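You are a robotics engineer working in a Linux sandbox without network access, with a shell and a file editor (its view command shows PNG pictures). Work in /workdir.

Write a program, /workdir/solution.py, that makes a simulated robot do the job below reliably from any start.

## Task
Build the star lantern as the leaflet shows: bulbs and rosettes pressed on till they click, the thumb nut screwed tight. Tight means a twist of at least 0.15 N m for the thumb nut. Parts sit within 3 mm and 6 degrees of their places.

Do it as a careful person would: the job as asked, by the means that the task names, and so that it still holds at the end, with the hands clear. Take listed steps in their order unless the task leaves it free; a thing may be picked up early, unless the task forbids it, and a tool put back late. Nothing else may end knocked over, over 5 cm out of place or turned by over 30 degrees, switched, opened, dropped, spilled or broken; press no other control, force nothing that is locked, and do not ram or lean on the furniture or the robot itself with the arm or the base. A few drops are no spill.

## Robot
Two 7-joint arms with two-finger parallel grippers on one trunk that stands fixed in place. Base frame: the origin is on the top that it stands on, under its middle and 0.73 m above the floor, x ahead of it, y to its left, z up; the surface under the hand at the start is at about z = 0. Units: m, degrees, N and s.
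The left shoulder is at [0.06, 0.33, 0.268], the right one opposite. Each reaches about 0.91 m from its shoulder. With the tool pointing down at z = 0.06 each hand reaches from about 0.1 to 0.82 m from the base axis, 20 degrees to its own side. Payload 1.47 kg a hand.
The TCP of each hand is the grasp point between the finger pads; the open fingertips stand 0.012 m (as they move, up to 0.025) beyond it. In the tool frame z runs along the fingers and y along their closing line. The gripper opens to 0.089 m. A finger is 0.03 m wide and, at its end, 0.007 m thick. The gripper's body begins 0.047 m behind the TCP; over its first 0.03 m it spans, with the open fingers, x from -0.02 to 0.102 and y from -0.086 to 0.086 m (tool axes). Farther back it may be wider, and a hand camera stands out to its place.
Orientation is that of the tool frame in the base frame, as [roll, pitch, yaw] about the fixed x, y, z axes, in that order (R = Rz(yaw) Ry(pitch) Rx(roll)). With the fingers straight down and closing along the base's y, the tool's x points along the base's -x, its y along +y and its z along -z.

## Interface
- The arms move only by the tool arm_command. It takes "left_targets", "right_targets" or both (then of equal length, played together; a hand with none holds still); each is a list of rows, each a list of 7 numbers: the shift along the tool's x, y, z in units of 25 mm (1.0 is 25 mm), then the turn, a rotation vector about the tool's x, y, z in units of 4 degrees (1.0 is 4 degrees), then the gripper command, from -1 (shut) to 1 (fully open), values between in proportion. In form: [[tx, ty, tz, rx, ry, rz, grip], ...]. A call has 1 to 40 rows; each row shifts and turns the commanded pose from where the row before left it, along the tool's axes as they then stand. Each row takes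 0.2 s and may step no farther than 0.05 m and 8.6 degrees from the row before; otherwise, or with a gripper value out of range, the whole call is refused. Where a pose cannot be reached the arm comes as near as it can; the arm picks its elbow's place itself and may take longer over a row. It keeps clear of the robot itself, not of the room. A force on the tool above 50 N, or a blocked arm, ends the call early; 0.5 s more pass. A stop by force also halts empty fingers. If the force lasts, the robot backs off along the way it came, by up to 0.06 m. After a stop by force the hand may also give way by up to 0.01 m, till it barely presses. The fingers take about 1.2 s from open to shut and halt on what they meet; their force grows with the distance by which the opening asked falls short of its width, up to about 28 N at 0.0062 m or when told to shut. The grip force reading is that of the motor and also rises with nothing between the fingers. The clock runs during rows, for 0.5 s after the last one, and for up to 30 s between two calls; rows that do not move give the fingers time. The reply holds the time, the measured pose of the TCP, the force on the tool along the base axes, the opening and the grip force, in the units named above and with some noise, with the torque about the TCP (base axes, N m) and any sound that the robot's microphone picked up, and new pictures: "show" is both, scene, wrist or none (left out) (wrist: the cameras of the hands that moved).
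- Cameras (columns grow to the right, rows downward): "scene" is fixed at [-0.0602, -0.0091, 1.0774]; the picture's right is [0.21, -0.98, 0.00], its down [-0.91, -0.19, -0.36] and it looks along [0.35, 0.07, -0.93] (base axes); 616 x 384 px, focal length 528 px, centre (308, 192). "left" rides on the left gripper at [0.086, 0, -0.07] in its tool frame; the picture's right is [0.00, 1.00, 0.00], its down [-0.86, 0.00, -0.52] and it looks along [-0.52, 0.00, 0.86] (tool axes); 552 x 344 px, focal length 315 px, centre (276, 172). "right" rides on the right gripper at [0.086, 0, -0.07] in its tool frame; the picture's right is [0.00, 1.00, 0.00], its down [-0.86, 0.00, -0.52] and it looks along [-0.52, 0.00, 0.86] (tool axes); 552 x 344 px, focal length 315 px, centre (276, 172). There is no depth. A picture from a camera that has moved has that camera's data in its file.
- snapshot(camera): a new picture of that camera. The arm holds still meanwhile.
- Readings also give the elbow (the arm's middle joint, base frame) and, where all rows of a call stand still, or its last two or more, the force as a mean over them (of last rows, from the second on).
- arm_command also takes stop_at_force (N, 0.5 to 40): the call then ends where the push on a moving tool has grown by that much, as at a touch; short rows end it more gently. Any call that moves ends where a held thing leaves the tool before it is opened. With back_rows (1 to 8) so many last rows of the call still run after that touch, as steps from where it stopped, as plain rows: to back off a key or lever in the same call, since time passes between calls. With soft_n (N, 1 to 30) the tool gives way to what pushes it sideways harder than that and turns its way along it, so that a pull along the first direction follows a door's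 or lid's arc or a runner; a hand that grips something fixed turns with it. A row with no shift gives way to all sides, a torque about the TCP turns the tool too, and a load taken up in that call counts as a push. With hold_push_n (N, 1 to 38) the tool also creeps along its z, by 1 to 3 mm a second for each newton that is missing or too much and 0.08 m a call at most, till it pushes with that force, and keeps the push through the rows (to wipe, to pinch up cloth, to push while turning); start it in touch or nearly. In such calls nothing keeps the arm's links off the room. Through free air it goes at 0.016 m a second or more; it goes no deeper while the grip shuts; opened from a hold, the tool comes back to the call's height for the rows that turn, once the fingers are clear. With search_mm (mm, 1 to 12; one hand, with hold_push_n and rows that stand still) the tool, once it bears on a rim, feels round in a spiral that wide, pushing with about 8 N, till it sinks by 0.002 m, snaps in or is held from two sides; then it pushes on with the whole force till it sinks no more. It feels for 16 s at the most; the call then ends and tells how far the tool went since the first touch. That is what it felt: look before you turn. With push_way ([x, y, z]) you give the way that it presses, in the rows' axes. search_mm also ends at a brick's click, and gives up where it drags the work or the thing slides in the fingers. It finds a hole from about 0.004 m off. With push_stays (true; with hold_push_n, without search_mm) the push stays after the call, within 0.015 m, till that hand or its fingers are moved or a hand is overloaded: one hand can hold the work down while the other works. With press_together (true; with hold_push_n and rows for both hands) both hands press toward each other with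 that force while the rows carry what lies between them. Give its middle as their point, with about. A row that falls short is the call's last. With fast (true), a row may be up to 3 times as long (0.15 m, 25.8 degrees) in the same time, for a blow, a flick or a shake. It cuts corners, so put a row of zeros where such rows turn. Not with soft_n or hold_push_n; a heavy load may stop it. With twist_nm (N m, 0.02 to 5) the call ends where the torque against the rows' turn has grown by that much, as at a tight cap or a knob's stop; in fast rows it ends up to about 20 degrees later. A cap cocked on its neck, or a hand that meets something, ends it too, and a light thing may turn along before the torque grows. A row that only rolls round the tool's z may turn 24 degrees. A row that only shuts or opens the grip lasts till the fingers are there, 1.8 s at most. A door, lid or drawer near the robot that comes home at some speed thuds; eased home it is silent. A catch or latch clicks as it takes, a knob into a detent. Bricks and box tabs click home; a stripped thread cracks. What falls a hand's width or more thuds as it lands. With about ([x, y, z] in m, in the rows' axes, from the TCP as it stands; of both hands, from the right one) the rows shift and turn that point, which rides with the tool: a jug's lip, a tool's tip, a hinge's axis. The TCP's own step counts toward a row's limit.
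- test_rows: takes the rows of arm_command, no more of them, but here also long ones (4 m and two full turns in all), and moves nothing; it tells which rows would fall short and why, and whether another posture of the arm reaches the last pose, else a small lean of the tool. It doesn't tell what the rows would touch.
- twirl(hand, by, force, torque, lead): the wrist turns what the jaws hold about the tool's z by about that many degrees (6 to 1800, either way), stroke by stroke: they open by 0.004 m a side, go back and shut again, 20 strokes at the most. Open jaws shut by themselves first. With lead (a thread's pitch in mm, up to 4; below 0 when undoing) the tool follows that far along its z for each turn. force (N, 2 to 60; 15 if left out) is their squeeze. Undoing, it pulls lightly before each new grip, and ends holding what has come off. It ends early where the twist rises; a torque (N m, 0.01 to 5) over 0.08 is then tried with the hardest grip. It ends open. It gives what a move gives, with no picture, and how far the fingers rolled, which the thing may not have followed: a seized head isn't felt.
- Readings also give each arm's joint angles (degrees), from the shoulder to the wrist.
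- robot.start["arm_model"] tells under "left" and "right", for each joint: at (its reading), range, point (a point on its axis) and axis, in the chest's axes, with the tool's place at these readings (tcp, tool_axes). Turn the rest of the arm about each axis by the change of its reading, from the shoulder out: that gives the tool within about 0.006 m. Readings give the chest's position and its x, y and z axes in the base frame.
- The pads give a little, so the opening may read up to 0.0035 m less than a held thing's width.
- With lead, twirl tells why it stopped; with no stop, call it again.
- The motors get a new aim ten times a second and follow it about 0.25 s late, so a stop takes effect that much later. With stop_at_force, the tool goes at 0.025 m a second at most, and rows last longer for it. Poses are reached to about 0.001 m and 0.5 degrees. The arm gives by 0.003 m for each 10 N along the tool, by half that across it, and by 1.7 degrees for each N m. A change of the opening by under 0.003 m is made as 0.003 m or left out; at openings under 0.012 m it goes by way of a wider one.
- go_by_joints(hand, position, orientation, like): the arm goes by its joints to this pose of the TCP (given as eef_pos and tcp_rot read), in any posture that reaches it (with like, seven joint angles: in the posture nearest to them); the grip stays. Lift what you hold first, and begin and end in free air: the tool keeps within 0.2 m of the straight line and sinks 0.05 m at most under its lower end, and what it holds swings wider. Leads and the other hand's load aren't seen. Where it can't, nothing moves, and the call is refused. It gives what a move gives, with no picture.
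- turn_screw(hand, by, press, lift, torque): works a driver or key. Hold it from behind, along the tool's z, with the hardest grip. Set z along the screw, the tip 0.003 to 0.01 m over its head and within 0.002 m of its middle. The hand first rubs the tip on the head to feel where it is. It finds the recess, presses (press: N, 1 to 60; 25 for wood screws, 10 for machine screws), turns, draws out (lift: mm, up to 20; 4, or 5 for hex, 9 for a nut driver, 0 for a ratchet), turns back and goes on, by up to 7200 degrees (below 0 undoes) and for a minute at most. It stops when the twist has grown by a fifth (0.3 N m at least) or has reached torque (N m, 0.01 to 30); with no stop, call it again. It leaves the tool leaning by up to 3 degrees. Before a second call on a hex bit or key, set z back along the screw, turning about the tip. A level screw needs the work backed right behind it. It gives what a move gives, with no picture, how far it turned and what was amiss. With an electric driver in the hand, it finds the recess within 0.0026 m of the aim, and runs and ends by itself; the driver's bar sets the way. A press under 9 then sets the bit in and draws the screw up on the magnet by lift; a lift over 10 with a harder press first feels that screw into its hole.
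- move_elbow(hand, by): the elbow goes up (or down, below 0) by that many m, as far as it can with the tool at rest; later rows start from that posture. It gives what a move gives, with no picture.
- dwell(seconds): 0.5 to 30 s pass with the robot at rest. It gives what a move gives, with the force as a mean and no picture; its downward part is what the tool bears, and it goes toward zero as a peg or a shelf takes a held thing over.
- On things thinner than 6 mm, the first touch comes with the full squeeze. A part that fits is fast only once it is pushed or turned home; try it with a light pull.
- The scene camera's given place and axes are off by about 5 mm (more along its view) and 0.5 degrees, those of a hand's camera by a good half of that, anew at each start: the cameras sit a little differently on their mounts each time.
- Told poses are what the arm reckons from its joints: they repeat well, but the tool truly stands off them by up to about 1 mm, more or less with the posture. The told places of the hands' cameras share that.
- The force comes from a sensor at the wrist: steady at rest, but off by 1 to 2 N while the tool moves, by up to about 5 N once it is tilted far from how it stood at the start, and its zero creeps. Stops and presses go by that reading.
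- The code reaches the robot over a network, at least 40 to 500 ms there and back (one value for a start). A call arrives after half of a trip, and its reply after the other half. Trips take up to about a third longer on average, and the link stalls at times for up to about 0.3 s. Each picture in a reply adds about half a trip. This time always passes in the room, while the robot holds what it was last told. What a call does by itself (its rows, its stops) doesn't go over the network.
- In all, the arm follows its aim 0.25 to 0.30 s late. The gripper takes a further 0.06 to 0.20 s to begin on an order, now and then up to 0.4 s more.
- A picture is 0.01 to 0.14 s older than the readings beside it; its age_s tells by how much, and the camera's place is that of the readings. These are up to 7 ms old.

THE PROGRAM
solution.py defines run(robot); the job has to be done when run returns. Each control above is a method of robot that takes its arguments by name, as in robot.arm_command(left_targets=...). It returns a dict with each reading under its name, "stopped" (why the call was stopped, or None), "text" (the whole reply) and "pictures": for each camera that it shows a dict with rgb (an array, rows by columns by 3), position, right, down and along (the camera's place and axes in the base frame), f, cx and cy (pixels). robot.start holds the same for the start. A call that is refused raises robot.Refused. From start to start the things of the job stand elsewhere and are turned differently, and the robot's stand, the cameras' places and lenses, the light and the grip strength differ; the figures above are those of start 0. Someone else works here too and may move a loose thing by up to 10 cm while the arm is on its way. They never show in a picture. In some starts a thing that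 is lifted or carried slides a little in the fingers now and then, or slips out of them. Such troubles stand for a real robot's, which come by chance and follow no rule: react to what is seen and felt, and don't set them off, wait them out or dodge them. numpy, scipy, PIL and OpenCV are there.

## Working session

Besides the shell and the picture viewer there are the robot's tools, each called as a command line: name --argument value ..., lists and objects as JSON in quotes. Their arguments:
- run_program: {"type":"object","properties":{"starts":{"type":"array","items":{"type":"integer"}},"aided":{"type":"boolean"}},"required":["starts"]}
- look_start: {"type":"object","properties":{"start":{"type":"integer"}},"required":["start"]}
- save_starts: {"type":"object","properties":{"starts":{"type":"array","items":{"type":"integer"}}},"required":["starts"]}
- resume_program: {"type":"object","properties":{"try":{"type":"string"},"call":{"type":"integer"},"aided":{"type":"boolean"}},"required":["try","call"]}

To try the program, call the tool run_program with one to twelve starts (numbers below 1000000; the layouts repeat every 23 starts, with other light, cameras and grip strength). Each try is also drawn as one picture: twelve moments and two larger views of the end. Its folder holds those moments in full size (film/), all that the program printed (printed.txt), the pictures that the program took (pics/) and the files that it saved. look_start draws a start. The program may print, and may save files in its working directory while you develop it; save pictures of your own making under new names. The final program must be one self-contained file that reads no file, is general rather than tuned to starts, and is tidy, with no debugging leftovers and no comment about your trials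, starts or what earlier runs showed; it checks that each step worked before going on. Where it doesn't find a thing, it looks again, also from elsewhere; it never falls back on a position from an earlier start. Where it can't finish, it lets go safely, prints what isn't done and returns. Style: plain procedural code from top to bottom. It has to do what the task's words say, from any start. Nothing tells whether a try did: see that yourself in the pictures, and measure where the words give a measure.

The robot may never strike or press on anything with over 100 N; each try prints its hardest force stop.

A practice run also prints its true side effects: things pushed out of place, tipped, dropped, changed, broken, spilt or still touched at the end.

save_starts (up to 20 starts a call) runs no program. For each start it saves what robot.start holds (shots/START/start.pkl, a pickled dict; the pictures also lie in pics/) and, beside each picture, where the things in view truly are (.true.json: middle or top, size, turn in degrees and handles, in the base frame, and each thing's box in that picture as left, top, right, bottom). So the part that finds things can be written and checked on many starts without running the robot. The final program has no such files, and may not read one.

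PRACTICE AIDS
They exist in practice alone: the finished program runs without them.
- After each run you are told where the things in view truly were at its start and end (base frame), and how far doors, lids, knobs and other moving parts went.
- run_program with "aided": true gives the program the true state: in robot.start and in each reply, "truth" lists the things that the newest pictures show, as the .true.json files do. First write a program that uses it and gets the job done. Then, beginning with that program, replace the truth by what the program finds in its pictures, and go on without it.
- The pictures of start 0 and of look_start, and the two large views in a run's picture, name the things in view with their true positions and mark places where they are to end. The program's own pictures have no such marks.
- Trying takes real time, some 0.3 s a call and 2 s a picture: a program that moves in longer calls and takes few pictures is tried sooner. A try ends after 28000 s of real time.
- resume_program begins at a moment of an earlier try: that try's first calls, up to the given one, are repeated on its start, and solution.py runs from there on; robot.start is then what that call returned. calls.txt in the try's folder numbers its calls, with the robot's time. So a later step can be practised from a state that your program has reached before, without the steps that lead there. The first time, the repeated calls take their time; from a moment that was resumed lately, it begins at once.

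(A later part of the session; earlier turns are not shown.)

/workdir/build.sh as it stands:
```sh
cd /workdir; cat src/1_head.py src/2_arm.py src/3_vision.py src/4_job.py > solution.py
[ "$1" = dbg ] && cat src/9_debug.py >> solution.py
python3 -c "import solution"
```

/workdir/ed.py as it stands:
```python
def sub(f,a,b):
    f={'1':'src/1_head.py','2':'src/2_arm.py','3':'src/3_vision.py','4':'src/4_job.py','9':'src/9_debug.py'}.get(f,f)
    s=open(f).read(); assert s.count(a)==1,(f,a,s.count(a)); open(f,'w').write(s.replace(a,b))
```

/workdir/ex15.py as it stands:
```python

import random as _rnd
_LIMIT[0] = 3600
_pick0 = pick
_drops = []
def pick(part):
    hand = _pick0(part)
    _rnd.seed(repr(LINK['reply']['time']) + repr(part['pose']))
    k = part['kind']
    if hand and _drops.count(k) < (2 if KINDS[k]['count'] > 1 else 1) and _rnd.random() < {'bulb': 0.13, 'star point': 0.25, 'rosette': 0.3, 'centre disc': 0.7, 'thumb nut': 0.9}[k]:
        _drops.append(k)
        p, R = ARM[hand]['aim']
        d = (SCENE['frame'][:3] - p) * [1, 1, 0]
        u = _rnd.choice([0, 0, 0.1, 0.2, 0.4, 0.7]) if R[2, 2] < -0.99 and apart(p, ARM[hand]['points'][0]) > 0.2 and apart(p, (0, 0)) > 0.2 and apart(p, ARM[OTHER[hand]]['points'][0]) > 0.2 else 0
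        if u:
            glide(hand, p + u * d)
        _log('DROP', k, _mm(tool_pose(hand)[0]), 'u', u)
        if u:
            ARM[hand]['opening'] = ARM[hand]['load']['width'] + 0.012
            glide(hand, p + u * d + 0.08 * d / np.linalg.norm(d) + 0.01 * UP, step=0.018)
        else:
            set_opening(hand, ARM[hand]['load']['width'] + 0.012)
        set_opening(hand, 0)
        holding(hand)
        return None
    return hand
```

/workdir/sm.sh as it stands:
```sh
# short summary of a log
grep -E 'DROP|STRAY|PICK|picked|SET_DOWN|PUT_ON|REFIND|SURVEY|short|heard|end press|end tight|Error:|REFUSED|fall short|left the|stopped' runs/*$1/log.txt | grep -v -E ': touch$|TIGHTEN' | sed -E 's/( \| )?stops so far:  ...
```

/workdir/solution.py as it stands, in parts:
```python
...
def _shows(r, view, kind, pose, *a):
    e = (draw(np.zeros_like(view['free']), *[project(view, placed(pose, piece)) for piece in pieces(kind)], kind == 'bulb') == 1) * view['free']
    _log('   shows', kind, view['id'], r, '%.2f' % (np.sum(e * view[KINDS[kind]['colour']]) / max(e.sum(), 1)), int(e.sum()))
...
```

run_program --starts '[0,1,2,3,5,6,8,10,11,12,13,14]'

```text
start 0: the program ran to its end; ended at 796 s after 534 calls; force stops 0; side effects: none; picture: runs/035_start0/film.png
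truly, at the start (base frame, m): lantern frame middle [0.35, 0.098, 0.029], turned -84.0 degrees; star point middle [0.383, -0.225, 0.019], turned 2.0 degrees; star point middle [0.132, -0.033, 0.019], turned -92.0 degrees; star point middle [0.273, -0.361, 0.019], turned -167.0 degrees; star point middle [0.412, -0.071, 0.019], turned 8.0 degrees; star point middle [0.166, -0.156, 0.019], turned -110.0 degrees; centre disc middle [0.398, -0.372, 0.006], turned 48.0 degrees; rosette middle [0.234, 0.292, 0.009], turned -133.0 degrees; plug-in bulb middle [0.216, 0.229, 0.007], turned 48.0 degrees; rosette middle [0.514, 0.468, 0.009], turned -152.0 degrees; plug-in bulb middle [0.126, 0.199, 0.007], turned 57.0 degrees; rosette middle [0.38, 0.469, 0.009], turned -144.0 degrees; plug-in bulb middle [0.429, 0.358, 0.007], turned 37.0 degrees; rosette middle [0.088, 0.13, 0.009], turned -43.0 degrees; plug-in bulb middle [0.39, 0.319, 0.007], turned -23.0 degrees; rosette middle [0.438, 0.268, 0.009], turned -88.0 degrees
truly, at the end (base frame, m): lantern frame middle [0.347, 0.099, 0.029], turned -64.0 degrees; star point middle [0.392, 0.122, 0.025], turned 27.0 degrees; star point middle [0.109, -0.112, 0.019], turned -91.0 degrees; star point middle [0.311, 0.042, 0.025], turned -118.0 degrees; star point middle [0.381, 0.052, 0.025], turned -45.0 degrees; star point middle [0.28, 0.105, 0.025], turned 170.0 degrees; centre disc middle [0.398, -0.372, 0.006], turned 48.0 degrees; plug-in bulb middle [0.332, 0.143, 0.02], turned 118.0 degrees; rosette middle [0.234, 0.292, 0.009], turned -133.0 degrees; rosette middle [0.514, 0.468, 0.009], turned -152.0 degrees; rosette middle [0.38, 0.469, 0.009], turned -144.0 degrees; rosette middle [0.088, 0.13, 0.009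], turned -43.0 degrees; rosette middle [0.438, 0.268, 0.009], turned -88.0 degrees; thumb nut middle [0.523, -0.129, 0.012], turned 2.0 degrees; lower pole middle [0.244, 0.619, 0.042], turned -83.0 degrees; upper pole middle [0.333, 0.629, 0.063], turned -83.0 degrees
A star point has slipped out of the right hand.
TypeError: _shows() takes 4 positional arguments but 5 were given
filled 9 cpu 50

start 1: the program ran to its end; ended at 572 s after 362 calls; force stops 0; side effects: none; picture: runs/035_start1/film.png
truly, at the start (base frame, m): lantern frame middle [0.272, 0.054, 0.029], turned 176.0 degrees; star point middle [0.285, -0.182, 0.019], turned -167.0 degrees; star point middle [0.267, -0.282, 0.019], turned 18.0 degrees; star point middle [0.384, -0.414, 0.019], turned 16.0 degrees; star point middle [0.394, -0.173, 0.019], turned 82.0 degrees; star point middle [0.559, -0.329, 0.019], turned -152.0 degrees; centre disc middle [0.227, -0.408, 0.006], turned -76.0 degrees; plug-in bulb middle [0.235, 0.303, 0.007], turned 176.0 degrees; rosette middle [0.306, 0.299, 0.009], turned 98.0 degrees; plug-in bulb middle [0.338, 0.357, 0.007], turned 131.0 degrees; rosette middle [0.09, 0.23, 0.009], turned 75.0 degrees; plug-in bulb middle [0.419, 0.3, 0.007], turned 76.0 degrees; rosette middle [0.448, 0.173, 0.009], turned 41.0 degrees; plug-in bulb middle [0.478, 0.413, 0.007], turned 174.0 degrees; rosette middle [0.59, 0.286, 0.009], turned 123.0 degrees; rosette middle [0.485, 0.347, 0.009], turned 44.0 degrees
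truly, at the end (base frame, m): lantern frame middle [0.266, 0.057, 0.029], turned 146.0 degrees; star point middle [0.285, -0.182, 0.019], turned -167.0 degrees; star point middle [0.267, -0.282, 0.019], turned 18.0 degrees; star point middle [0.384, -0.414, 0.019], turned 16.0 degrees; star point middle [0.394, -0.173, 0.019], turned 82.0 degrees; star point middle [0.559, -0.329, 0.019], turned -152.0 degrees; centre disc middle [0.227, -0.408, 0.006], turned -76.0 degrees; plug-in bulb middle [0.225, 0.078, 0.02], turned -100.0 degrees; rosette middle [0.306, 0.299, 0.009], turned 98.0 degrees; plug-in bulb middle [0.301, 0.026, 0.02], turned -114.0 degrees; rosette middle [0.09, 0.23, 0.009], turned 75.0 degrees; plug-in bulb middle [0.317, 0.08, 0.02], turned -170.0 degrees; rosette middle [0.448, 0.173, 0.009], turned 41.0 degrees; plug-in bulb middle [0.244, 0.025, 0.02], turned -157.0 degrees; rosette middle [0.59, 0.286, 0.009], turned 123.0 degrees; plug-in bulb middle [0.18, 0.394, 0.007], turned 175.0 degrees
A bulb has slipped out of the left hand.
TypeError: _shows() takes 4 positional arguments but 5 were given
filled 4 cpu 38

start 2: the program ran to its end; ended at 1482 s after 943 calls; force stops 0; side effects: none; picture: runs/035_start2/film.png
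truly, at the start (base frame, m): lantern frame middle [0.386, -0.013, 0.029], turned -88.0 degrees; star point middle [0.584, -0.306, 0.019], turned 13.0 degrees; star point middle [0.327, -0.412, 0.019], turned 41.0 degrees; star point middle [0.148, -0.208, 0.019], turned -105.0 degrees; star point middle [0.404, -0.223, 0.019], turned -1.0 degrees; star point middle [0.19, -0.08, 0.019], turned -171.0 degrees; centre disc middle [0.284, -0.273, 0.006], turned -130.0 degrees; plug-in bulb middle [0.224, 0.202, 0.007], turned -86.0 degrees; rosette middle [0.33, 0.287, 0.009], turned -147.0 degrees; rosette middle [0.181, 0.047, 0.009], turned -45.0 degrees; plug-in bulb middle [0.34, 0.341, 0.007], turned -43.0 degrees; rosette middle [0.158, 0.153, 0.009], turned 158.0 degrees; plug-in bulb middle [0.165, -0.022, 0.007], turned 31.0 degrees; rosette middle [0.43, 0.267, 0.009], turned 150.0 degrees; plug-in bulb middle [0.276, 0.262, 0.007], turned -130.0 degrees; rosette middle [0.4, 0.183, 0.009], turned 152.0 degrees
truly, at the end (base frame, m): lantern frame middle [0.38, -0.012, 0.029], turned -69.0 degrees; star point middle [0.409, -0.062, 0.025], turned -51.0 degrees; star point middle [0.369, 0.045, 0.025], turned 93.0 degrees; star point middle [0.338, -0.065, 0.025], turned -124.0 degrees; star point middle [0.428, 0.006, 0.025], turned 20.0 degrees; star point middle [0.313, 0.001, 0.025], turned 164.0 degrees; centre disc middle [0.371, -0.015, 0.039], turned 88.0 degrees; rosette middle [0.375, -0.103, 0.015], turned -159.0 degrees; rosette middle [0.456, -0.039, 0.015], turned -164.0 degrees; rosette middle [0.42, 0.058, 0.015], turned 156.0 degrees; rosette middle [0.289, -0.046, 0.015], turned -99.0 degrees; rosette middle [0.317, 0.053, 0.015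], turned -170.0 degrees; thumb nut middle [0.371, -0.015, 0.057], turned -168.0 degrees; lower pole middle [0.331, 0.52, 0.042], turned -88.0 degrees; slotted hub middle [0.254, 0.423, 0.011], turned -88.0 degrees; upper pole middle [0.421, 0.523, 0.063], turned -88.0 degrees
A bulb has slipped out of the left hand.
A bulb has slipped out of the right hand.
A centre disc has slipped out of the left hand.
A thumb nut has slipped out of the right hand.
The thumb nut is tight: 0.24 N m after 6.09 turns.
The lantern is built; 10 clicks were heard.
filled 17 cpu 85

start 3: the program ran to its end; ended at 1068 s after 678 calls; force stops 0; side effects: none; picture: runs/035_start3/film.png
truly, at the start (base frame, m): lantern frame middle [0.292, -0.014, 0.029], turned -178.0 degrees; star point middle [0.366, -0.419, 0.019], turned -5.0 degrees; star point middle [0.287, -0.275, 0.019], turned 2.0 degrees; star point middle [0.216, -0.42, 0.019], turned -2.0 degrees; star point middle [0.411, -0.185, 0.019], turned 7.0 degrees; star point middle [0.48, -0.285, 0.019], turned 58.0 degrees; centre disc middle [0.029, -0.222, 0.006], turned -132.0 degrees; plug-in bulb middle [0.117, 0.157, 0.007], turned -70.0 degrees; rosette middle [0.054, 0.181, 0.009], turned 150.0 degrees; plug-in bulb middle [0.435, 0.125, 0.007], turned 139.0 degrees; rosette middle [0.395, 0.177, 0.009], turned -33.0 degrees; plug-in bulb middle [0.465, 0.338, 0.007], turned -17.0 degrees; rosette middle [0.396, 0.371, 0.009], turned 26.0 degrees; rosette middle [0.326, 0.244, 0.009], turned -17.0 degrees; plug-in bulb middle [0.236, 0.139, 0.007], turned -73.0 degrees; rosette middle [0.545, 0.307, 0.009], turned 92.0 degrees
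truly, at the end (base frame, m): lantern frame middle [0.286, -0.014, 0.029], turned 147.0 degrees; star point middle [0.347, 0.015, 0.025], turned 21.0 degrees; star point middle [0.216, -0.42, 0.019], turned -2.0 degrees; star point middle [0.329, -0.053, 0.025], turned -51.0 degrees; centre disc middle [0.029, -0.222, 0.006], turned -132.0 degrees; rosette middle [0.054, 0.181, 0.009], turned 150.0 degrees; rosette middle [0.394, 0.174, 0.009], turned -33.0 degrees; plug-in bulb middle [0.265, -0.047, 0.02], turned 132.0 degrees; rosette middle [0.396, 0.371, 0.009], turned 26.0 degrees; rosette middle [0.326, 0.244, 0.009], turned -17.0 degrees; rosette middle [0.545, 0.307, 0.009], turned 92.0 degrees; thumb nut middle [0.458, -0.031, 0.012], turned 144.0 degrees; lower pole middle [0.292, 0.545, 0.042], turned -88.0 degrees; upper pole middle [0.382, 0.549, 0.063], turned -88.0 degrees; collar middle [0.202, 0.542, 0.007], turned -88.0 degrees; slotted hub middle [0.215, 0.447, 0.011], turned -88.0 degrees
A bulb has slipped out of the right hand.
A bulb has slipped out of the left hand.
A star point has slipped out of the left hand.
A star point has slipped out of the left hand.
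TypeError: _shows() takes 4 positional arguments but 5 were given
filled 9 cpu 65

start 5: the program ran to its end; ended at 645 s after 424 calls; force stops 0; side effects: none; picture: runs/035_start5/film.png
truly, at the start (base frame, m): lantern frame middle [0.374, -0.015, 0.029], turned -87.0 degrees; star point middle [0.145, 0.095, 0.019], turned 3.0 degrees; star point middle [0.289, -0.263, 0.019], turned -150.0 degrees; star point middle [0.3, -0.364, 0.019], turned -19.0 degrees; star point middle [0.398, -0.244, 0.019], turned 98.0 degrees; star point middle [0.441, -0.4, 0.019], turned -51.0 degrees; centre disc middle [0.158, -0.274, 0.006], turned 24.0 degrees; plug-in bulb middle [0.363, 0.288, 0.007], turned -57.0 degrees; plug-in bulb middle [0.44, 0.247, 0.007], turned 39.0 degrees; rosette middle [0.43, 0.348, 0.009], turned -118.0 degrees; plug-in bulb middle [0.204, -0.004, 0.007], turned 82.0 degrees; rosette middle [0.284, 0.264, 0.009], turned 13.0 degrees; plug-in bulb middle [0.191, 0.205, 0.007], turned -87.0 degrees; rosette middle [0.197, 0.306, 0.009], turned 99.0 degrees; plug-in bulb middle [0.355, 0.235, 0.007], turned -81.0 degrees; rosette middle [0.258, 0.16, 0.009], turned 123.0 degrees
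truly, at the end (base frame, m): lantern frame middle [0.374, -0.013, 0.029], turned -66.0 degrees; star point middle [0.145, 0.095, 0.019], turned 3.0 degrees; star point middle [0.289, -0.263, 0.019], turned -150.0 degrees; star point middle [0.3, -0.364, 0.019], turned -19.0 degrees; star point middle [0.398, -0.244, 0.019], turned 98.0 degrees; star point middle [0.441, -0.4, 0.019], turned -51.0 degrees; centre disc middle [0.158, -0.274, 0.006], turned 24.0 degrees; plug-in bulb middle [0.342, -0.058, 0.02], turned 22.0 degrees; rosette middle [0.118, 0.215, 0.009], turned 121.0 degrees; plug-in bulb middle [0.361, 0.031, 0.02], turned 10.0 degrees; rosette middle [0.284, 0.264, 0.009], turned 13.0 degrees; plug-in bulb middle [0.398, -0.053, 0.02], turned -161.0 degrees; rosette middle [0.197, 0.306, 0.009], turned 99.0 degrees; plug-in bulb middle [0.319, -0.007, 0.02], turned -16.0 degrees; rosette middle [0.258, 0.16, 0.009], turned 123.0 degrees; thumb nut middle [0.475, -0.166, 0.012], turned -6.0 degrees
A bulb has slipped out of the left hand.
A bulb has slipped out of the left hand.
TypeError: _shows() takes 4 positional arguments but 5 were given
filled 5 cpu 40

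start 6: the program ran to its end; ended at 1966 s after 1232 calls; force stops 0; side effects: none; picture: runs/035_start6/film.png
truly, at the start (base frame, m): lantern frame middle [0.356, 0.003, 0.029], turned -91.0 degrees; star point middle [0.257, -0.187, 0.019], turned -178.0 degrees; star point middle [0.371, -0.451, 0.019], turned -12.0 degrees; star point middle [0.181, -0.387, 0.019], turned -143.0 degrees; star point middle [0.419, -0.219, 0.019], turned -124.0 degrees; star point middle [0.594, -0.292, 0.019], turned -75.0 degrees; centre disc middle [0.306, -0.286, 0.006], turned -91.0 degrees; plug-in bulb middle [0.211, 0.098, 0.007], turned -95.0 degrees; rosette middle [0.426, 0.155, 0.009], turned -109.0 degrees; rosette middle [0.196, 0.147, 0.009], turned 6.0 degrees; plug-in bulb middle [0.538, 0.292, 0.007], turned -11.0 degrees; rosette middle [0.409, 0.31, 0.009], turned 55.0 degrees; plug-in bulb middle [0.286, 0.18, 0.007], turned 92.0 degrees; rosette middle [0.57, 0.342, 0.009], turned -169.0 degrees; plug-in bulb middle [0.155, 0.082, 0.007], turned -7.0 degrees; rosette middle [0.3, 0.385, 0.009], turned -92.0 degrees
truly, at the end (base frame, m): lantern frame middle [0.352, 0.021, 0.029], turned -70.0 degrees; star point middle [0.31, -0.031, 0.025], turned -124.0 degrees; star point middle [0.342, 0.078, 0.025], turned 92.0 degrees; star point middle [0.4, 0.038, 0.025], turned 20.0 degrees; star point middle [0.286, 0.036, 0.025], turned 164.0 degrees; star point middle [0.38, -0.03, 0.025], turned -53.0 degrees; centre disc middle [0.344, 0.018, 0.039], turned -91.0 degrees; rosette middle [0.261, -0.011, 0.015], turned -148.0 degrees; rosette middle [0.428, -0.007, 0.015], turned 4.0 degrees; rosette middle [0.29,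 0.088, 0.015], turned 63.0 degrees; rosette middle [0.346, -0.07, 0.015], turned -122.0 degrees; rosette middle [0.393, 0.091, 0.015], turned 173.0 degrees; thumb nut middle [0.343, 0.018, 0.057], turned -107.0 degrees; upper pole middle [0.422, 0.541, 0.063], turned -91.0 degrees; hub cover middle [0.35, 0.448, 0.004], turned -91.0 degrees
A star point has slipped out of the left hand.
A star point has slipped out of the left hand.
A star point has slipped out of the right hand.
A rosette has slipped out of the right hand.
A rosette has slipped out of the right hand.
A centre disc has slipped out of the left hand.
A thumb nut has slipped out of the left hand.
The thumb nut is tight: 0.24 N m after 6.05 turns.
The lantern is built; 10 clicks were heard.
filled 17 cpu 126

start 8: the program ran to its end; ended at 184 s after 129 calls; force stops 0; side effects: none; picture: runs/035_start8/film.png
truly, at the start (base frame, m): lantern frame middle [0.356, 0.085, 0.029], turned -86.0 degrees; star point middle [0.619, -0.136, 0.019], turned 72.0 degrees; star point middle [0.127, -0.061, 0.019], turned -7.0 degrees; star point middle [0.357, -0.306, 0.019], turned -139.0 degrees; star point middle [0.307, -0.131, 0.019], turned -9.0 degrees; star point middle [0.437, -0.118, 0.019], turned -40.0 degrees; centre disc middle [0.116, -0.191, 0.006], turned 71.0 degrees; plug-in bulb middle [0.29, 0.287, 0.007], turned -116.0 degrees; rosette middle [0.105, 0.225, 0.009], turned 33.0 degrees; plug-in bulb middle [0.36, 0.477, 0.007], turned -170.0 degrees; rosette middle [0.191, 0.025, 0.009], turned 109.0 degrees; plug-in bulb middle [0.437, 0.483, 0.007], turned -165.0 degrees; rosette middle [0.394, 0.366, 0.009], turned -39.0 degrees; plug-in bulb middle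 [0.285, 0.246, 0.007], turned 119.0 degrees; rosette middle [0.236, 0.258, 0.009], turned 16.0 degrees; plug-in bulb middle [0.146, 0.129, 0.007], turned 136.0 degrees
truly, at the end (base frame, m): lantern frame middle [0.356, 0.088, 0.029], turned -65.0 degrees; star point middle [0.619, -0.136, 0.019], turned 72.0 degrees; star point middle [0.127, -0.061, 0.019], turned -7.0 degrees; star point middle [0.357, -0.306, 0.019], turned -139.0 degrees; star point middle [0.307, -0.131, 0.019], turned -9.0 degrees; star point middle [0.437, -0.118, 0.019], turned -40.0 degrees; centre disc middle [0.116, -0.191, 0.006], turned 71.0 degrees; plug-in bulb middle [0.29, 0.287, 0.007], turned -116.0 degrees; rosette middle [0.105, 0.225, 0.009], turned 33.0 degrees; plug-in bulb middle [0.426, 0.253, 0.007], turned -150.0 degrees; rosette middle [0.191, 0.025, 0.009], turned 109.0 degrees; plug-in bulb middle [0.437, 0.483, 0.007], turned -165.0 degrees; rosette middle [0.394, 0.366, 0.009], turned -39.0 degrees; plug-in bulb middle [0.285, 0.246, 0.007], turned 119.0 degrees; rosette middle [0.236, 0.258, 0.009], turned 16.0 degrees; plug-in bulb middle [0.146, 0.129, 0.007], turned 136.0 degrees
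A bulb has slipped out of the left hand.
TypeError: _shows() takes 4 positional arguments but 5 were given
filled 0 cpu 12

start 10: the program ran to its end; ended at 1561 s after 826 calls; force stops 0; side effects: none; picture: runs/035_start10/film.png
truly, at the start (base frame, m): lantern frame middle [0.367, 0.02, 0.029], turned -91.0 degrees; star point middle [0.273, -0.336, 0.019], turned -43.0 degrees; star point middle [0.129, -0.082, 0.019], turned -110.0 degrees; star point middle [0.365, -0.401, 0.019], turned 86.0 degrees; star point middle [0.322, -0.177, 0.019], turned 106.0 degrees; star point middle [0.471, -0.398, 0.019], turned -161.0 degrees; centre disc middle [0.068, -0.236, 0.006], turned -161.0 degrees; plug-in bulb middle [0.113, 0.055, 0.007], turned 136.0 degrees; rosette middle [0.18, 0.172, 0.009], turned -86.0 degrees; plug-in bulb middle [0.439, 0.165, 0.007], turned -97.0 degrees; rosette middle [0.087, 0.171, 0.009], turned -162.0 degrees; plug-in bulb middle [0.242, 0.412, 0.007], turned -24.0 degrees; plug-in bulb middle [0.485, 0.18, 0.007], turned 103.0 degrees; rosette middle [0.34, 0.404, 0.009], turned 133.0 degrees; plug-in bulb middle [0.211, 0.047, 0.007], turned -175.0 degrees; rosette middle [0.495, 0.318, 0.009], turned -130.0 degrees
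truly, at the end (base frame, m): lantern frame middle [0.365, 0.022, 0.029], turned -75.0 degrees; star point middle [0.414, 0.036, 0.025], turned 16.0 degrees; star point middle [0.389, -0.03, 0.025], turned -56.0 degrees; star point middle [0.301, 0.041, 0.025], turned 160.0 degrees; star point middle [0.36, 0.08, 0.025], turned 88.0 degrees; star point middle [0.319, -0.027, 0.025], turned -128.0 degrees; centre disc middle [0.068, -0.236, 0.006], turned -161.0 degrees; rosette middle [0.353, -0.068, 0.015], turned -179.0 degrees; rosette middle [0.087, 0.171, 0.009], turned -162.0 degrees; rosette middle [0.169, 0.367, 0.009], turned -62.0 degrees; rosette middle [0.412, 0.089, 0.015], turned 110.0 degrees; rosette middle [0.272, -0.003, 0.015], turned 141.0 degrees; thumb nut middle [0.173, -0.209, 0.012], turned -99.0 degrees; slotted hub middle [0.277, 0.484, 0.011], turned -92.0 degrees; lower pole middle [0.36, 0.576, 0.042], turned -92.0 degrees
A bulb has slipped out of the left hand.
A bulb has slipped out of the right hand.
A rosette has slipped out of the right hand.
A rosette has slipped out of the left hand.
TypeError: _shows() takes 4 positional arguments but 5 were given
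filled 13 cpu 93

start 11: the program ran to its end; ended at 1588 s after 1064 calls; force stops 0; side effects: none; picture: runs/035_start11/film.png
truly, at the start (base frame, m): lantern frame middle [0.399, 0.018, 0.029], turned -90.0 degrees; star point middle [0.188, 0.1, 0.019], turned 91.0 degrees; star point middle [0.246, -0.285, 0.019], turned 92.0 degrees; star point middle [0.401, -0.208, 0.019], turned -180.0 degrees; star point middle [0.561, -0.295, 0.019], turned -52.0 degrees; star point middle [0.138, -0.062, 0.019], turned -79.0 degrees; centre disc middle [0.406, -0.332, 0.006], turned -49.0 degrees; plug-in bulb middle [0.382, 0.283, 0.007], turned -118.0 degrees; rosette middle [0.149, 0.201, 0.009], turned 147.0 degrees; plug-in bulb middle [0.347, 0.172, 0.007], turned -38.0 degrees; rosette middle [0.584, 0.304, 0.009], turned 138.0 degrees; plug-in bulb middle [0.381, 0.233, 0.007], turned -124.0 degrees; rosette middle [0.49, 0.288, 0.009], turned 48.0 degrees; plug-in bulb middle [0.46, 0.387, 0.007], turned 91.0 degrees; rosette middle [0.333, 0.374, 0.009], turned 0.0 degrees; plug-in bulb middle [0.265, 0.176, 0.007], turned -130.0 degrees
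truly, at the end (base frame, m): lantern frame middle [0.389, 0.024, 0.029], turned -72.0 degrees; star point middle [0.438, 0.039, 0.025], turned 18.0 degrees; star point middle [0.381, 0.081, 0.025], turned 90.0 degrees; star point middle [0.324, 0.04, 0.025], turned 162.0 degrees; star point middle [0.345, -0.027, 0.025], turned -126.0 degrees; star point middle [0.416, -0.028, 0.025], turned -54.0 degrees; centre disc middle [0.382, 0.021, 0.039], turned 26.0 degrees; rosette middle [0.329, 0.093, 0.015], turned 138.0 degrees; rosette middle [0.297, -0.005, 0.015], turned -99.0 degrees; rosette middle [0.433, 0.092, 0.015], turned 87.0 degrees; rosette middle [0.464, -0.006, 0.015], turned -18.0 degrees; rosette middle [0.38, -0.067, 0.015], turned -60.0 degrees; thumb nut middle [0.381, 0.021, 0.057], turned 32.0 degrees; lower pole middle [0.353, 0.556, 0.042], turned -90.0 degrees; collar middle [0.263, 0.556, 0.007], turned -90.0 degrees; slotted hub middle [0.272, 0.461, 0.011], turned -90.0 degrees
A bulb has slipped out of the left hand.
A bulb has slipped out of the left hand.
A star point has slipped out of the left hand.
A star point has slipped out of the left hand.
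A rosette has slipped out of the left hand.
A centre disc has slipped out of the right hand.
A thumb nut has slipped out of the right hand.
The thumb nut is tight: 0.26 N m after 6.09 turns.
The lantern is built; 10 clicks were heard.
filled 17 cpu 95

start 12: the program ran to its end; ended at 394 s after 218 calls; force stops 0; side effects: none; picture: runs/035_start12/film.png
truly, at the start (base frame, m): lantern frame middle [0.36, 0.073, 0.029], turned -94.0 degrees; star point middle [0.151, -0.167, 0.019], turned -86.0 degrees; star point middle [0.124, 0.093, 0.019], turned -3.0 degrees; star point middle [0.287, -0.276, 0.019], turned -154.0 degrees; star point middle [0.333, -0.136, 0.019], turned 1.0 degrees; star point middle [0.422, -0.278, 0.019], turned 67.0 degrees; centre disc middle [0.161, -0.36, 0.006], turned 145.0 degrees; plug-in bulb middle [0.568, 0.4, 0.007], turned 9.0 degrees; rosette middle [0.381, 0.405, 0.009], turned 95.0 degrees; plug-in bulb middle [0.312, 0.399, 0.007], turned 42.0 degrees; rosette middle [0.411, 0.297, 0.009], turned -135.0 degrees; plug-in bulb middle [0.19, 0.162, 0.007], turned -6.0 degrees; rosette middle [0.236, 0.302, 0.009], turned -155.0 degrees; plug-in bulb middle [0.107, 0.183, 0.007], turned -17.0 degrees; rosette middle [0.39, 0.229, 0.009], turned -178.0 degrees; plug-in bulb middle [0.291, 0.258, 0.007], turned -111.0 degrees
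truly, at the end (base frame, m): lantern frame middle [0.298, 0.048, 0.029], turned -75.0 degrees; star point middle [0.151, -0.167, 0.019], turned -86.0 degrees; star point middle [0.124, 0.093, 0.019], turned -3.0 degrees; star point middle [0.287, -0.276, 0.019], turned -154.0 degrees; star point middle [0.333, -0.136, 0.019], turned 1.0 degrees; star point middle [0.422, -0.278, 0.019], turned 67.0 degrees; centre disc middle [0.161, -0.36, 0.006], turned 145.0 degrees; plug-in bulb middle [0.568, 0.4, 0.007], turned 9.0 degrees; rosette middle [0.381, 0.405, 0.009], turned 95.0 degrees; plug-in bulb middle [0.312, 0.399, 0.007], turned 42.0 degrees; rosette middle [0.411, 0.297, 0.009], turned -135.0 degrees; plug-in bulb middle [0.456, 0.148, 0.009], turned 91.0 degrees; rosette middle [0.236, 0.302, 0.009], turned -155.0 degrees; plug-in bulb middle [0.107, 0.183, 0.007], turned -17.0 degrees; rosette middle [0.39, 0.229, 0.009], turned -178.0 degrees; plug-in bulb middle [0.291, 0.258, 0.007], turned -111.0 degrees
A bulb has slipped out of the right hand.
A bulb has slipped out of the right hand.
TypeError: _shows() takes 4 positional arguments but 5 were given
filled 0 cpu 22

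start 13: the program ran to its end; ended at 105 s after 62 calls; force stops 0; side effects: none; picture: runs/035_start13/film.png
truly, at the start (base frame, m): lantern frame middle [0.355, -0.006, 0.029], turned -85.0 degrees; star point middle [0.637, -0.257, 0.019], turned -118.0 degrees; star point middle [0.32, -0.465, 0.019], turned 166.0 degrees; star point middle [0.464, -0.356, 0.019], turned 128.0 degrees; star point middle [0.434, -0.195, 0.019], turned -22.0 degrees; star point middle [0.331, -0.371, 0.019], turned -7.0 degrees; centre disc middle [0.166, -0.376, 0.006], turned -153.0 degrees; plug-in bulb middle [0.261, 0.192, 0.007], turned -36.0 degrees; plug-in bulb middle [0.236, -0.176, 0.007], turned -61.0 degrees; rosette middle [0.351, 0.229, 0.009], turned -144.0 degrees; plug-in bulb middle [0.274, 0.33, 0.007], turned -5.0 degrees; plug-in bulb middle [0.297, 0.143, 0.007], turned -106.0 degrees; rosette middle [0.183, 0.044, 0.009], turned 13.0 degrees; plug-in bulb middle [0.428, 0.267, 0.007], turned 175.0 degrees; rosette middle [0.429, 0.184, 0.009], turned -88.0 degrees; thumb nut middle [0.168, -0.111, 0.012], turned 133.0 degrees
truly, at the end (base frame, m): lantern frame middle [0.355, -0.006, 0.029], turned -85.0 degrees; star point middle [0.637, -0.257, 0.019], turned -118.0 degrees; star point middle [0.32, -0.465, 0.019], turned 166.0 degrees; star point middle [0.464, -0.356, 0.019], turned 128.0 degrees; star point middle [0.434, -0.195, 0.019], turned -22.0 degrees; star point middle [0.331, -0.371, 0.019], turned -7.0 degrees; centre disc middle [0.166, -0.376, 0.006], turned -153.0 degrees; plug-in bulb middle [0.261, 0.192, 0.007], turned -36.0 degrees; rosette middle [0.146, -0.019, 0.009], turned 1.0 degrees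; plug-in bulb middle [0.236, -0.176, 0.007], turned -61.0 degrees; rosette middle [0.351, 0.229, 0.009], turned -144.0 degrees; plug-in bulb middle [0.274, 0.33, 0.007], turned -5.0 degrees; rosette middle [0.213, 0.302, 0.009], turned -175.0 degrees; plug-in bulb middle [0.297, 0.143, 0.007], turned -106.0 degrees; rosette middle [0.183, 0.044, 0.009], turned 13.0 degrees; plug-in bulb middle [0.428, 0.267, 0.007], turned 175.0 degrees
TypeError: _shows() takes 4 positional arguments but 5 were given
filled 0 cpu 5

start 14: the program ran to its end; ended at 436 s after 313 calls; force stops 0; side effects: none; picture: runs/035_start14/film.png
truly, at the start (base frame, m): lantern frame middle [0.358, -0.074, 0.029], turned -96.0 degrees; star point middle [0.028, -0.209, 0.019], turned 127.0 degrees; star point middle [0.314, -0.452, 0.019], turned -125.0 degrees; star point middle [0.224, -0.468, 0.019], turned 84.0 degrees; star point middle [0.457, -0.536, 0.019], turned -113.0 degrees; star point middle [0.297, -0.297, 0.019], turned 150.0 degrees; plug-in bulb middle [0.503, 0.195, 0.007], turned -132.0 degrees; rosette middle [0.269, 0.096, 0.009], turned 129.0 degrees; plug-in bulb middle [0.202, -0.048, 0.007], turned -133.0 degrees; rosette middle [0.179, 0.209, 0.009], turned -50.0 degrees; plug-in bulb middle [0.477, 0.159, 0.007], turned 73.0 degrees; rosette middle [0.361, 0.145, 0.009], turned 39.0 degrees; plug-in bulb middle [0.163, 0.053, 0.007], turned 6.0 degrees; rosette middle [0.412, 0.262, 0.009], turned -144.0 degrees; plug-in bulb middle [0.184, -0.156, 0.007], turned -55.0 degrees; rosette middle [0.293, 0.163, 0.009], turned -63.0 degrees
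truly, at the end (base frame, m): lantern frame middle [0.324, -0.152, 0.029], turned -79.0 degrees; star point middle [0.028, -0.209, 0.019], turned 127.0 degrees; star point middle [0.314, -0.452, 0.019], turned -125.0 degrees; star point middle [0.224, -0.468, 0.019], turned 84.0 degrees; star point middle [0.457, -0.536, 0.019], turned -113.0 degrees; star point middle [0.297, -0.297, 0.019], turned 150.0 degrees; centre disc middle [0.11, -0.466, 0.006], turned -178.0 degrees; plug-in bulb middle [0.272, -0.134, 0.02], turned 54.0 degrees; rosette middle [0.269, 0.096, 0.009], turned 129.0 degrees; plug-in bulb middle [0.362, -0.145, 0.02], turned 61.0 degrees; rosette middle [0.179, 0.209, 0.009], turned -50.0 degrees; plug-in bulb middle [0.321, -0.106, 0.02], turned -157.0 degrees; plug-in bulb middle [0.283, -0.189, 0.02], turned -176.0 degrees; plug-in bulb middle [0.184, -0.156, 0.007], turned -55.0 degrees; rosette middle [0.293, 0.163, 0.009], turned -63.0 degrees; thumb nut middle [0.434, -0.275, 0.012], turned -138.0 degrees
TypeError: _shows() takes 4 positional arguments but 5 were given
filled 4 cpu 29
```

```bash
cd /workdir && python3 - <<'E'
from ed import sub
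sub('9',"def _shows(r, view, kind, pose):","def _shows(r, view, kind, pose, *a):")
E
bash build.sh dbg; cat ex15.py >> solution.py; python3 -c "import solution"; ls runs | tail -3; grep -n "def _shows" solution.py; for s in 3 10 12; do echo "== $s"; bash sm.sh 035_start$s 1500; done
```

```text
035_start5
035_start6
035_start8
1731:def _shows(r, view, kind, pose, *a):
== 3
SURVEY 0 REFIND | 76 bul(457,339) FAIL | 87 bul(442,117) r dn | 105 bul(420,260) r on s1.9 snap16 REFIND | 150 bul(162,292) r dn | 167 bul(420,260) r DROP thud0 189 PICK RESCUE [385.2 228.7 15. ] lean 91 score 0.85 dn | 223 bul(420,260) r on s2.9 snap22 | 255 bul(115,167) r dn | 272 bul(120,95) r on s2.8 snap17 | 304 bul(233,146) r dn | 321 bul(225,185) r on s2.7 snap33 | 355 bul(456,340) FAIL | 365 bul(538,361) l dn | 381 bul(420,275) l DROP thud0 402 PICK RESCUE [425.4 208.6 15. ] lean 97 score 0.94 dn | 434 bul(420,275) l dn | 451 bul(120,-130) l on s2.2 snap30 | 489 sta(268,-279) l DROP 511 PICK RESCUE [ 261.3 -301.1 15. ] lean 3 score 0.71 dn | 539 sta(270,-220) l on s1.5 | 561 sta(403,-186) l DROP thud-0 582 PICK RESCUE [ 397.2 -154.6 15. ] lean 1 score 0.68 dn | 609 sta(345,-295) l on s1.4 | 630 sta(475,-292) r on s0.9 | 653 sta(356,-419) r on s1.6 | 674 sta(205,-420) TypeError: _shows() takes 4 positional arguments but 5 were given 

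== 10
SURVEY 0 REFIND | 75 bul(231,414) l dn | 91 bul(375,290) l dn | 107 bul(435,-220) l on s3.4 snap22 | 139 bul(220,47) l dn | 155 bul(435,-220) l on s2.1 snap31 | 188 bul(438,174) l dn | 204 bul(435,-220) l on s3.7 snap22 | 236 bul(488,170) l DROP thud-0 256 PICK RESCUE [501.5 198.3 15. ] lean 95 score 0.90 dn | 287 bul(390,290) r DROP thud0 309 PICK RESCUE [254.2 321.8 15. ] lean 89 score 0.90 dn | 344 bul(405,230) l dn | 361 bul(450,215) l on s3.2 snap23 | 394 bul(119,47) l dn | 410 bul(435,-220) l on s5.1 s1.1 s1.9 snap16 | 448 sta(323,-185) l on s1.3 | 470 sta(367,-410) r on s1.0 | 493 sta(478,-395) r on s1.5 | 514 sta(269,-333) r dn | 530 sta(405,-205) r on s1.5 | 551 sta(131,-75) l on s1.5 | 577 ros(179,172) r DROP thud0 598 PICK RESCUE [197.7 191.9 15. ] lean 179 score 0.98 dn 635 PICK RESCUE [333.5 264.6 15. ] lean 89 score 0.89 dn refused | 665 ros(375,-250) l DROP 686 PICK RESCUE [ 377. -180.2 15. ] lean 169 score 0.98 dn 722 PICK RESCUE [ 375.6 -249.5 15. ] lean 82 score 0.85 dn | 753 ros(330,260) r on s4.0 s3.9 snap8 | 777 ros(339,403) l on s3.0 snap9 | 801 ros(493,317) l on s2.9 snap1 | 821 ros(168,366) TypeError: _shows() takes 4 positional arguments but 5 were given 

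== 12
SURVEY 0 REFIND | 87 bul(181,162) r dn | 105 bul(435,-115) r DROP thud-0 127 PICK RESCUE [357.5 -17.6 15. ] lean 85 score 0.85 dn | 156 bul(435,-70) r dn | 171 bul(450,155) r DROP thud-0 SURVEY 0 TypeError: _shows() takes 4 positional arguments but 5 were given 
```

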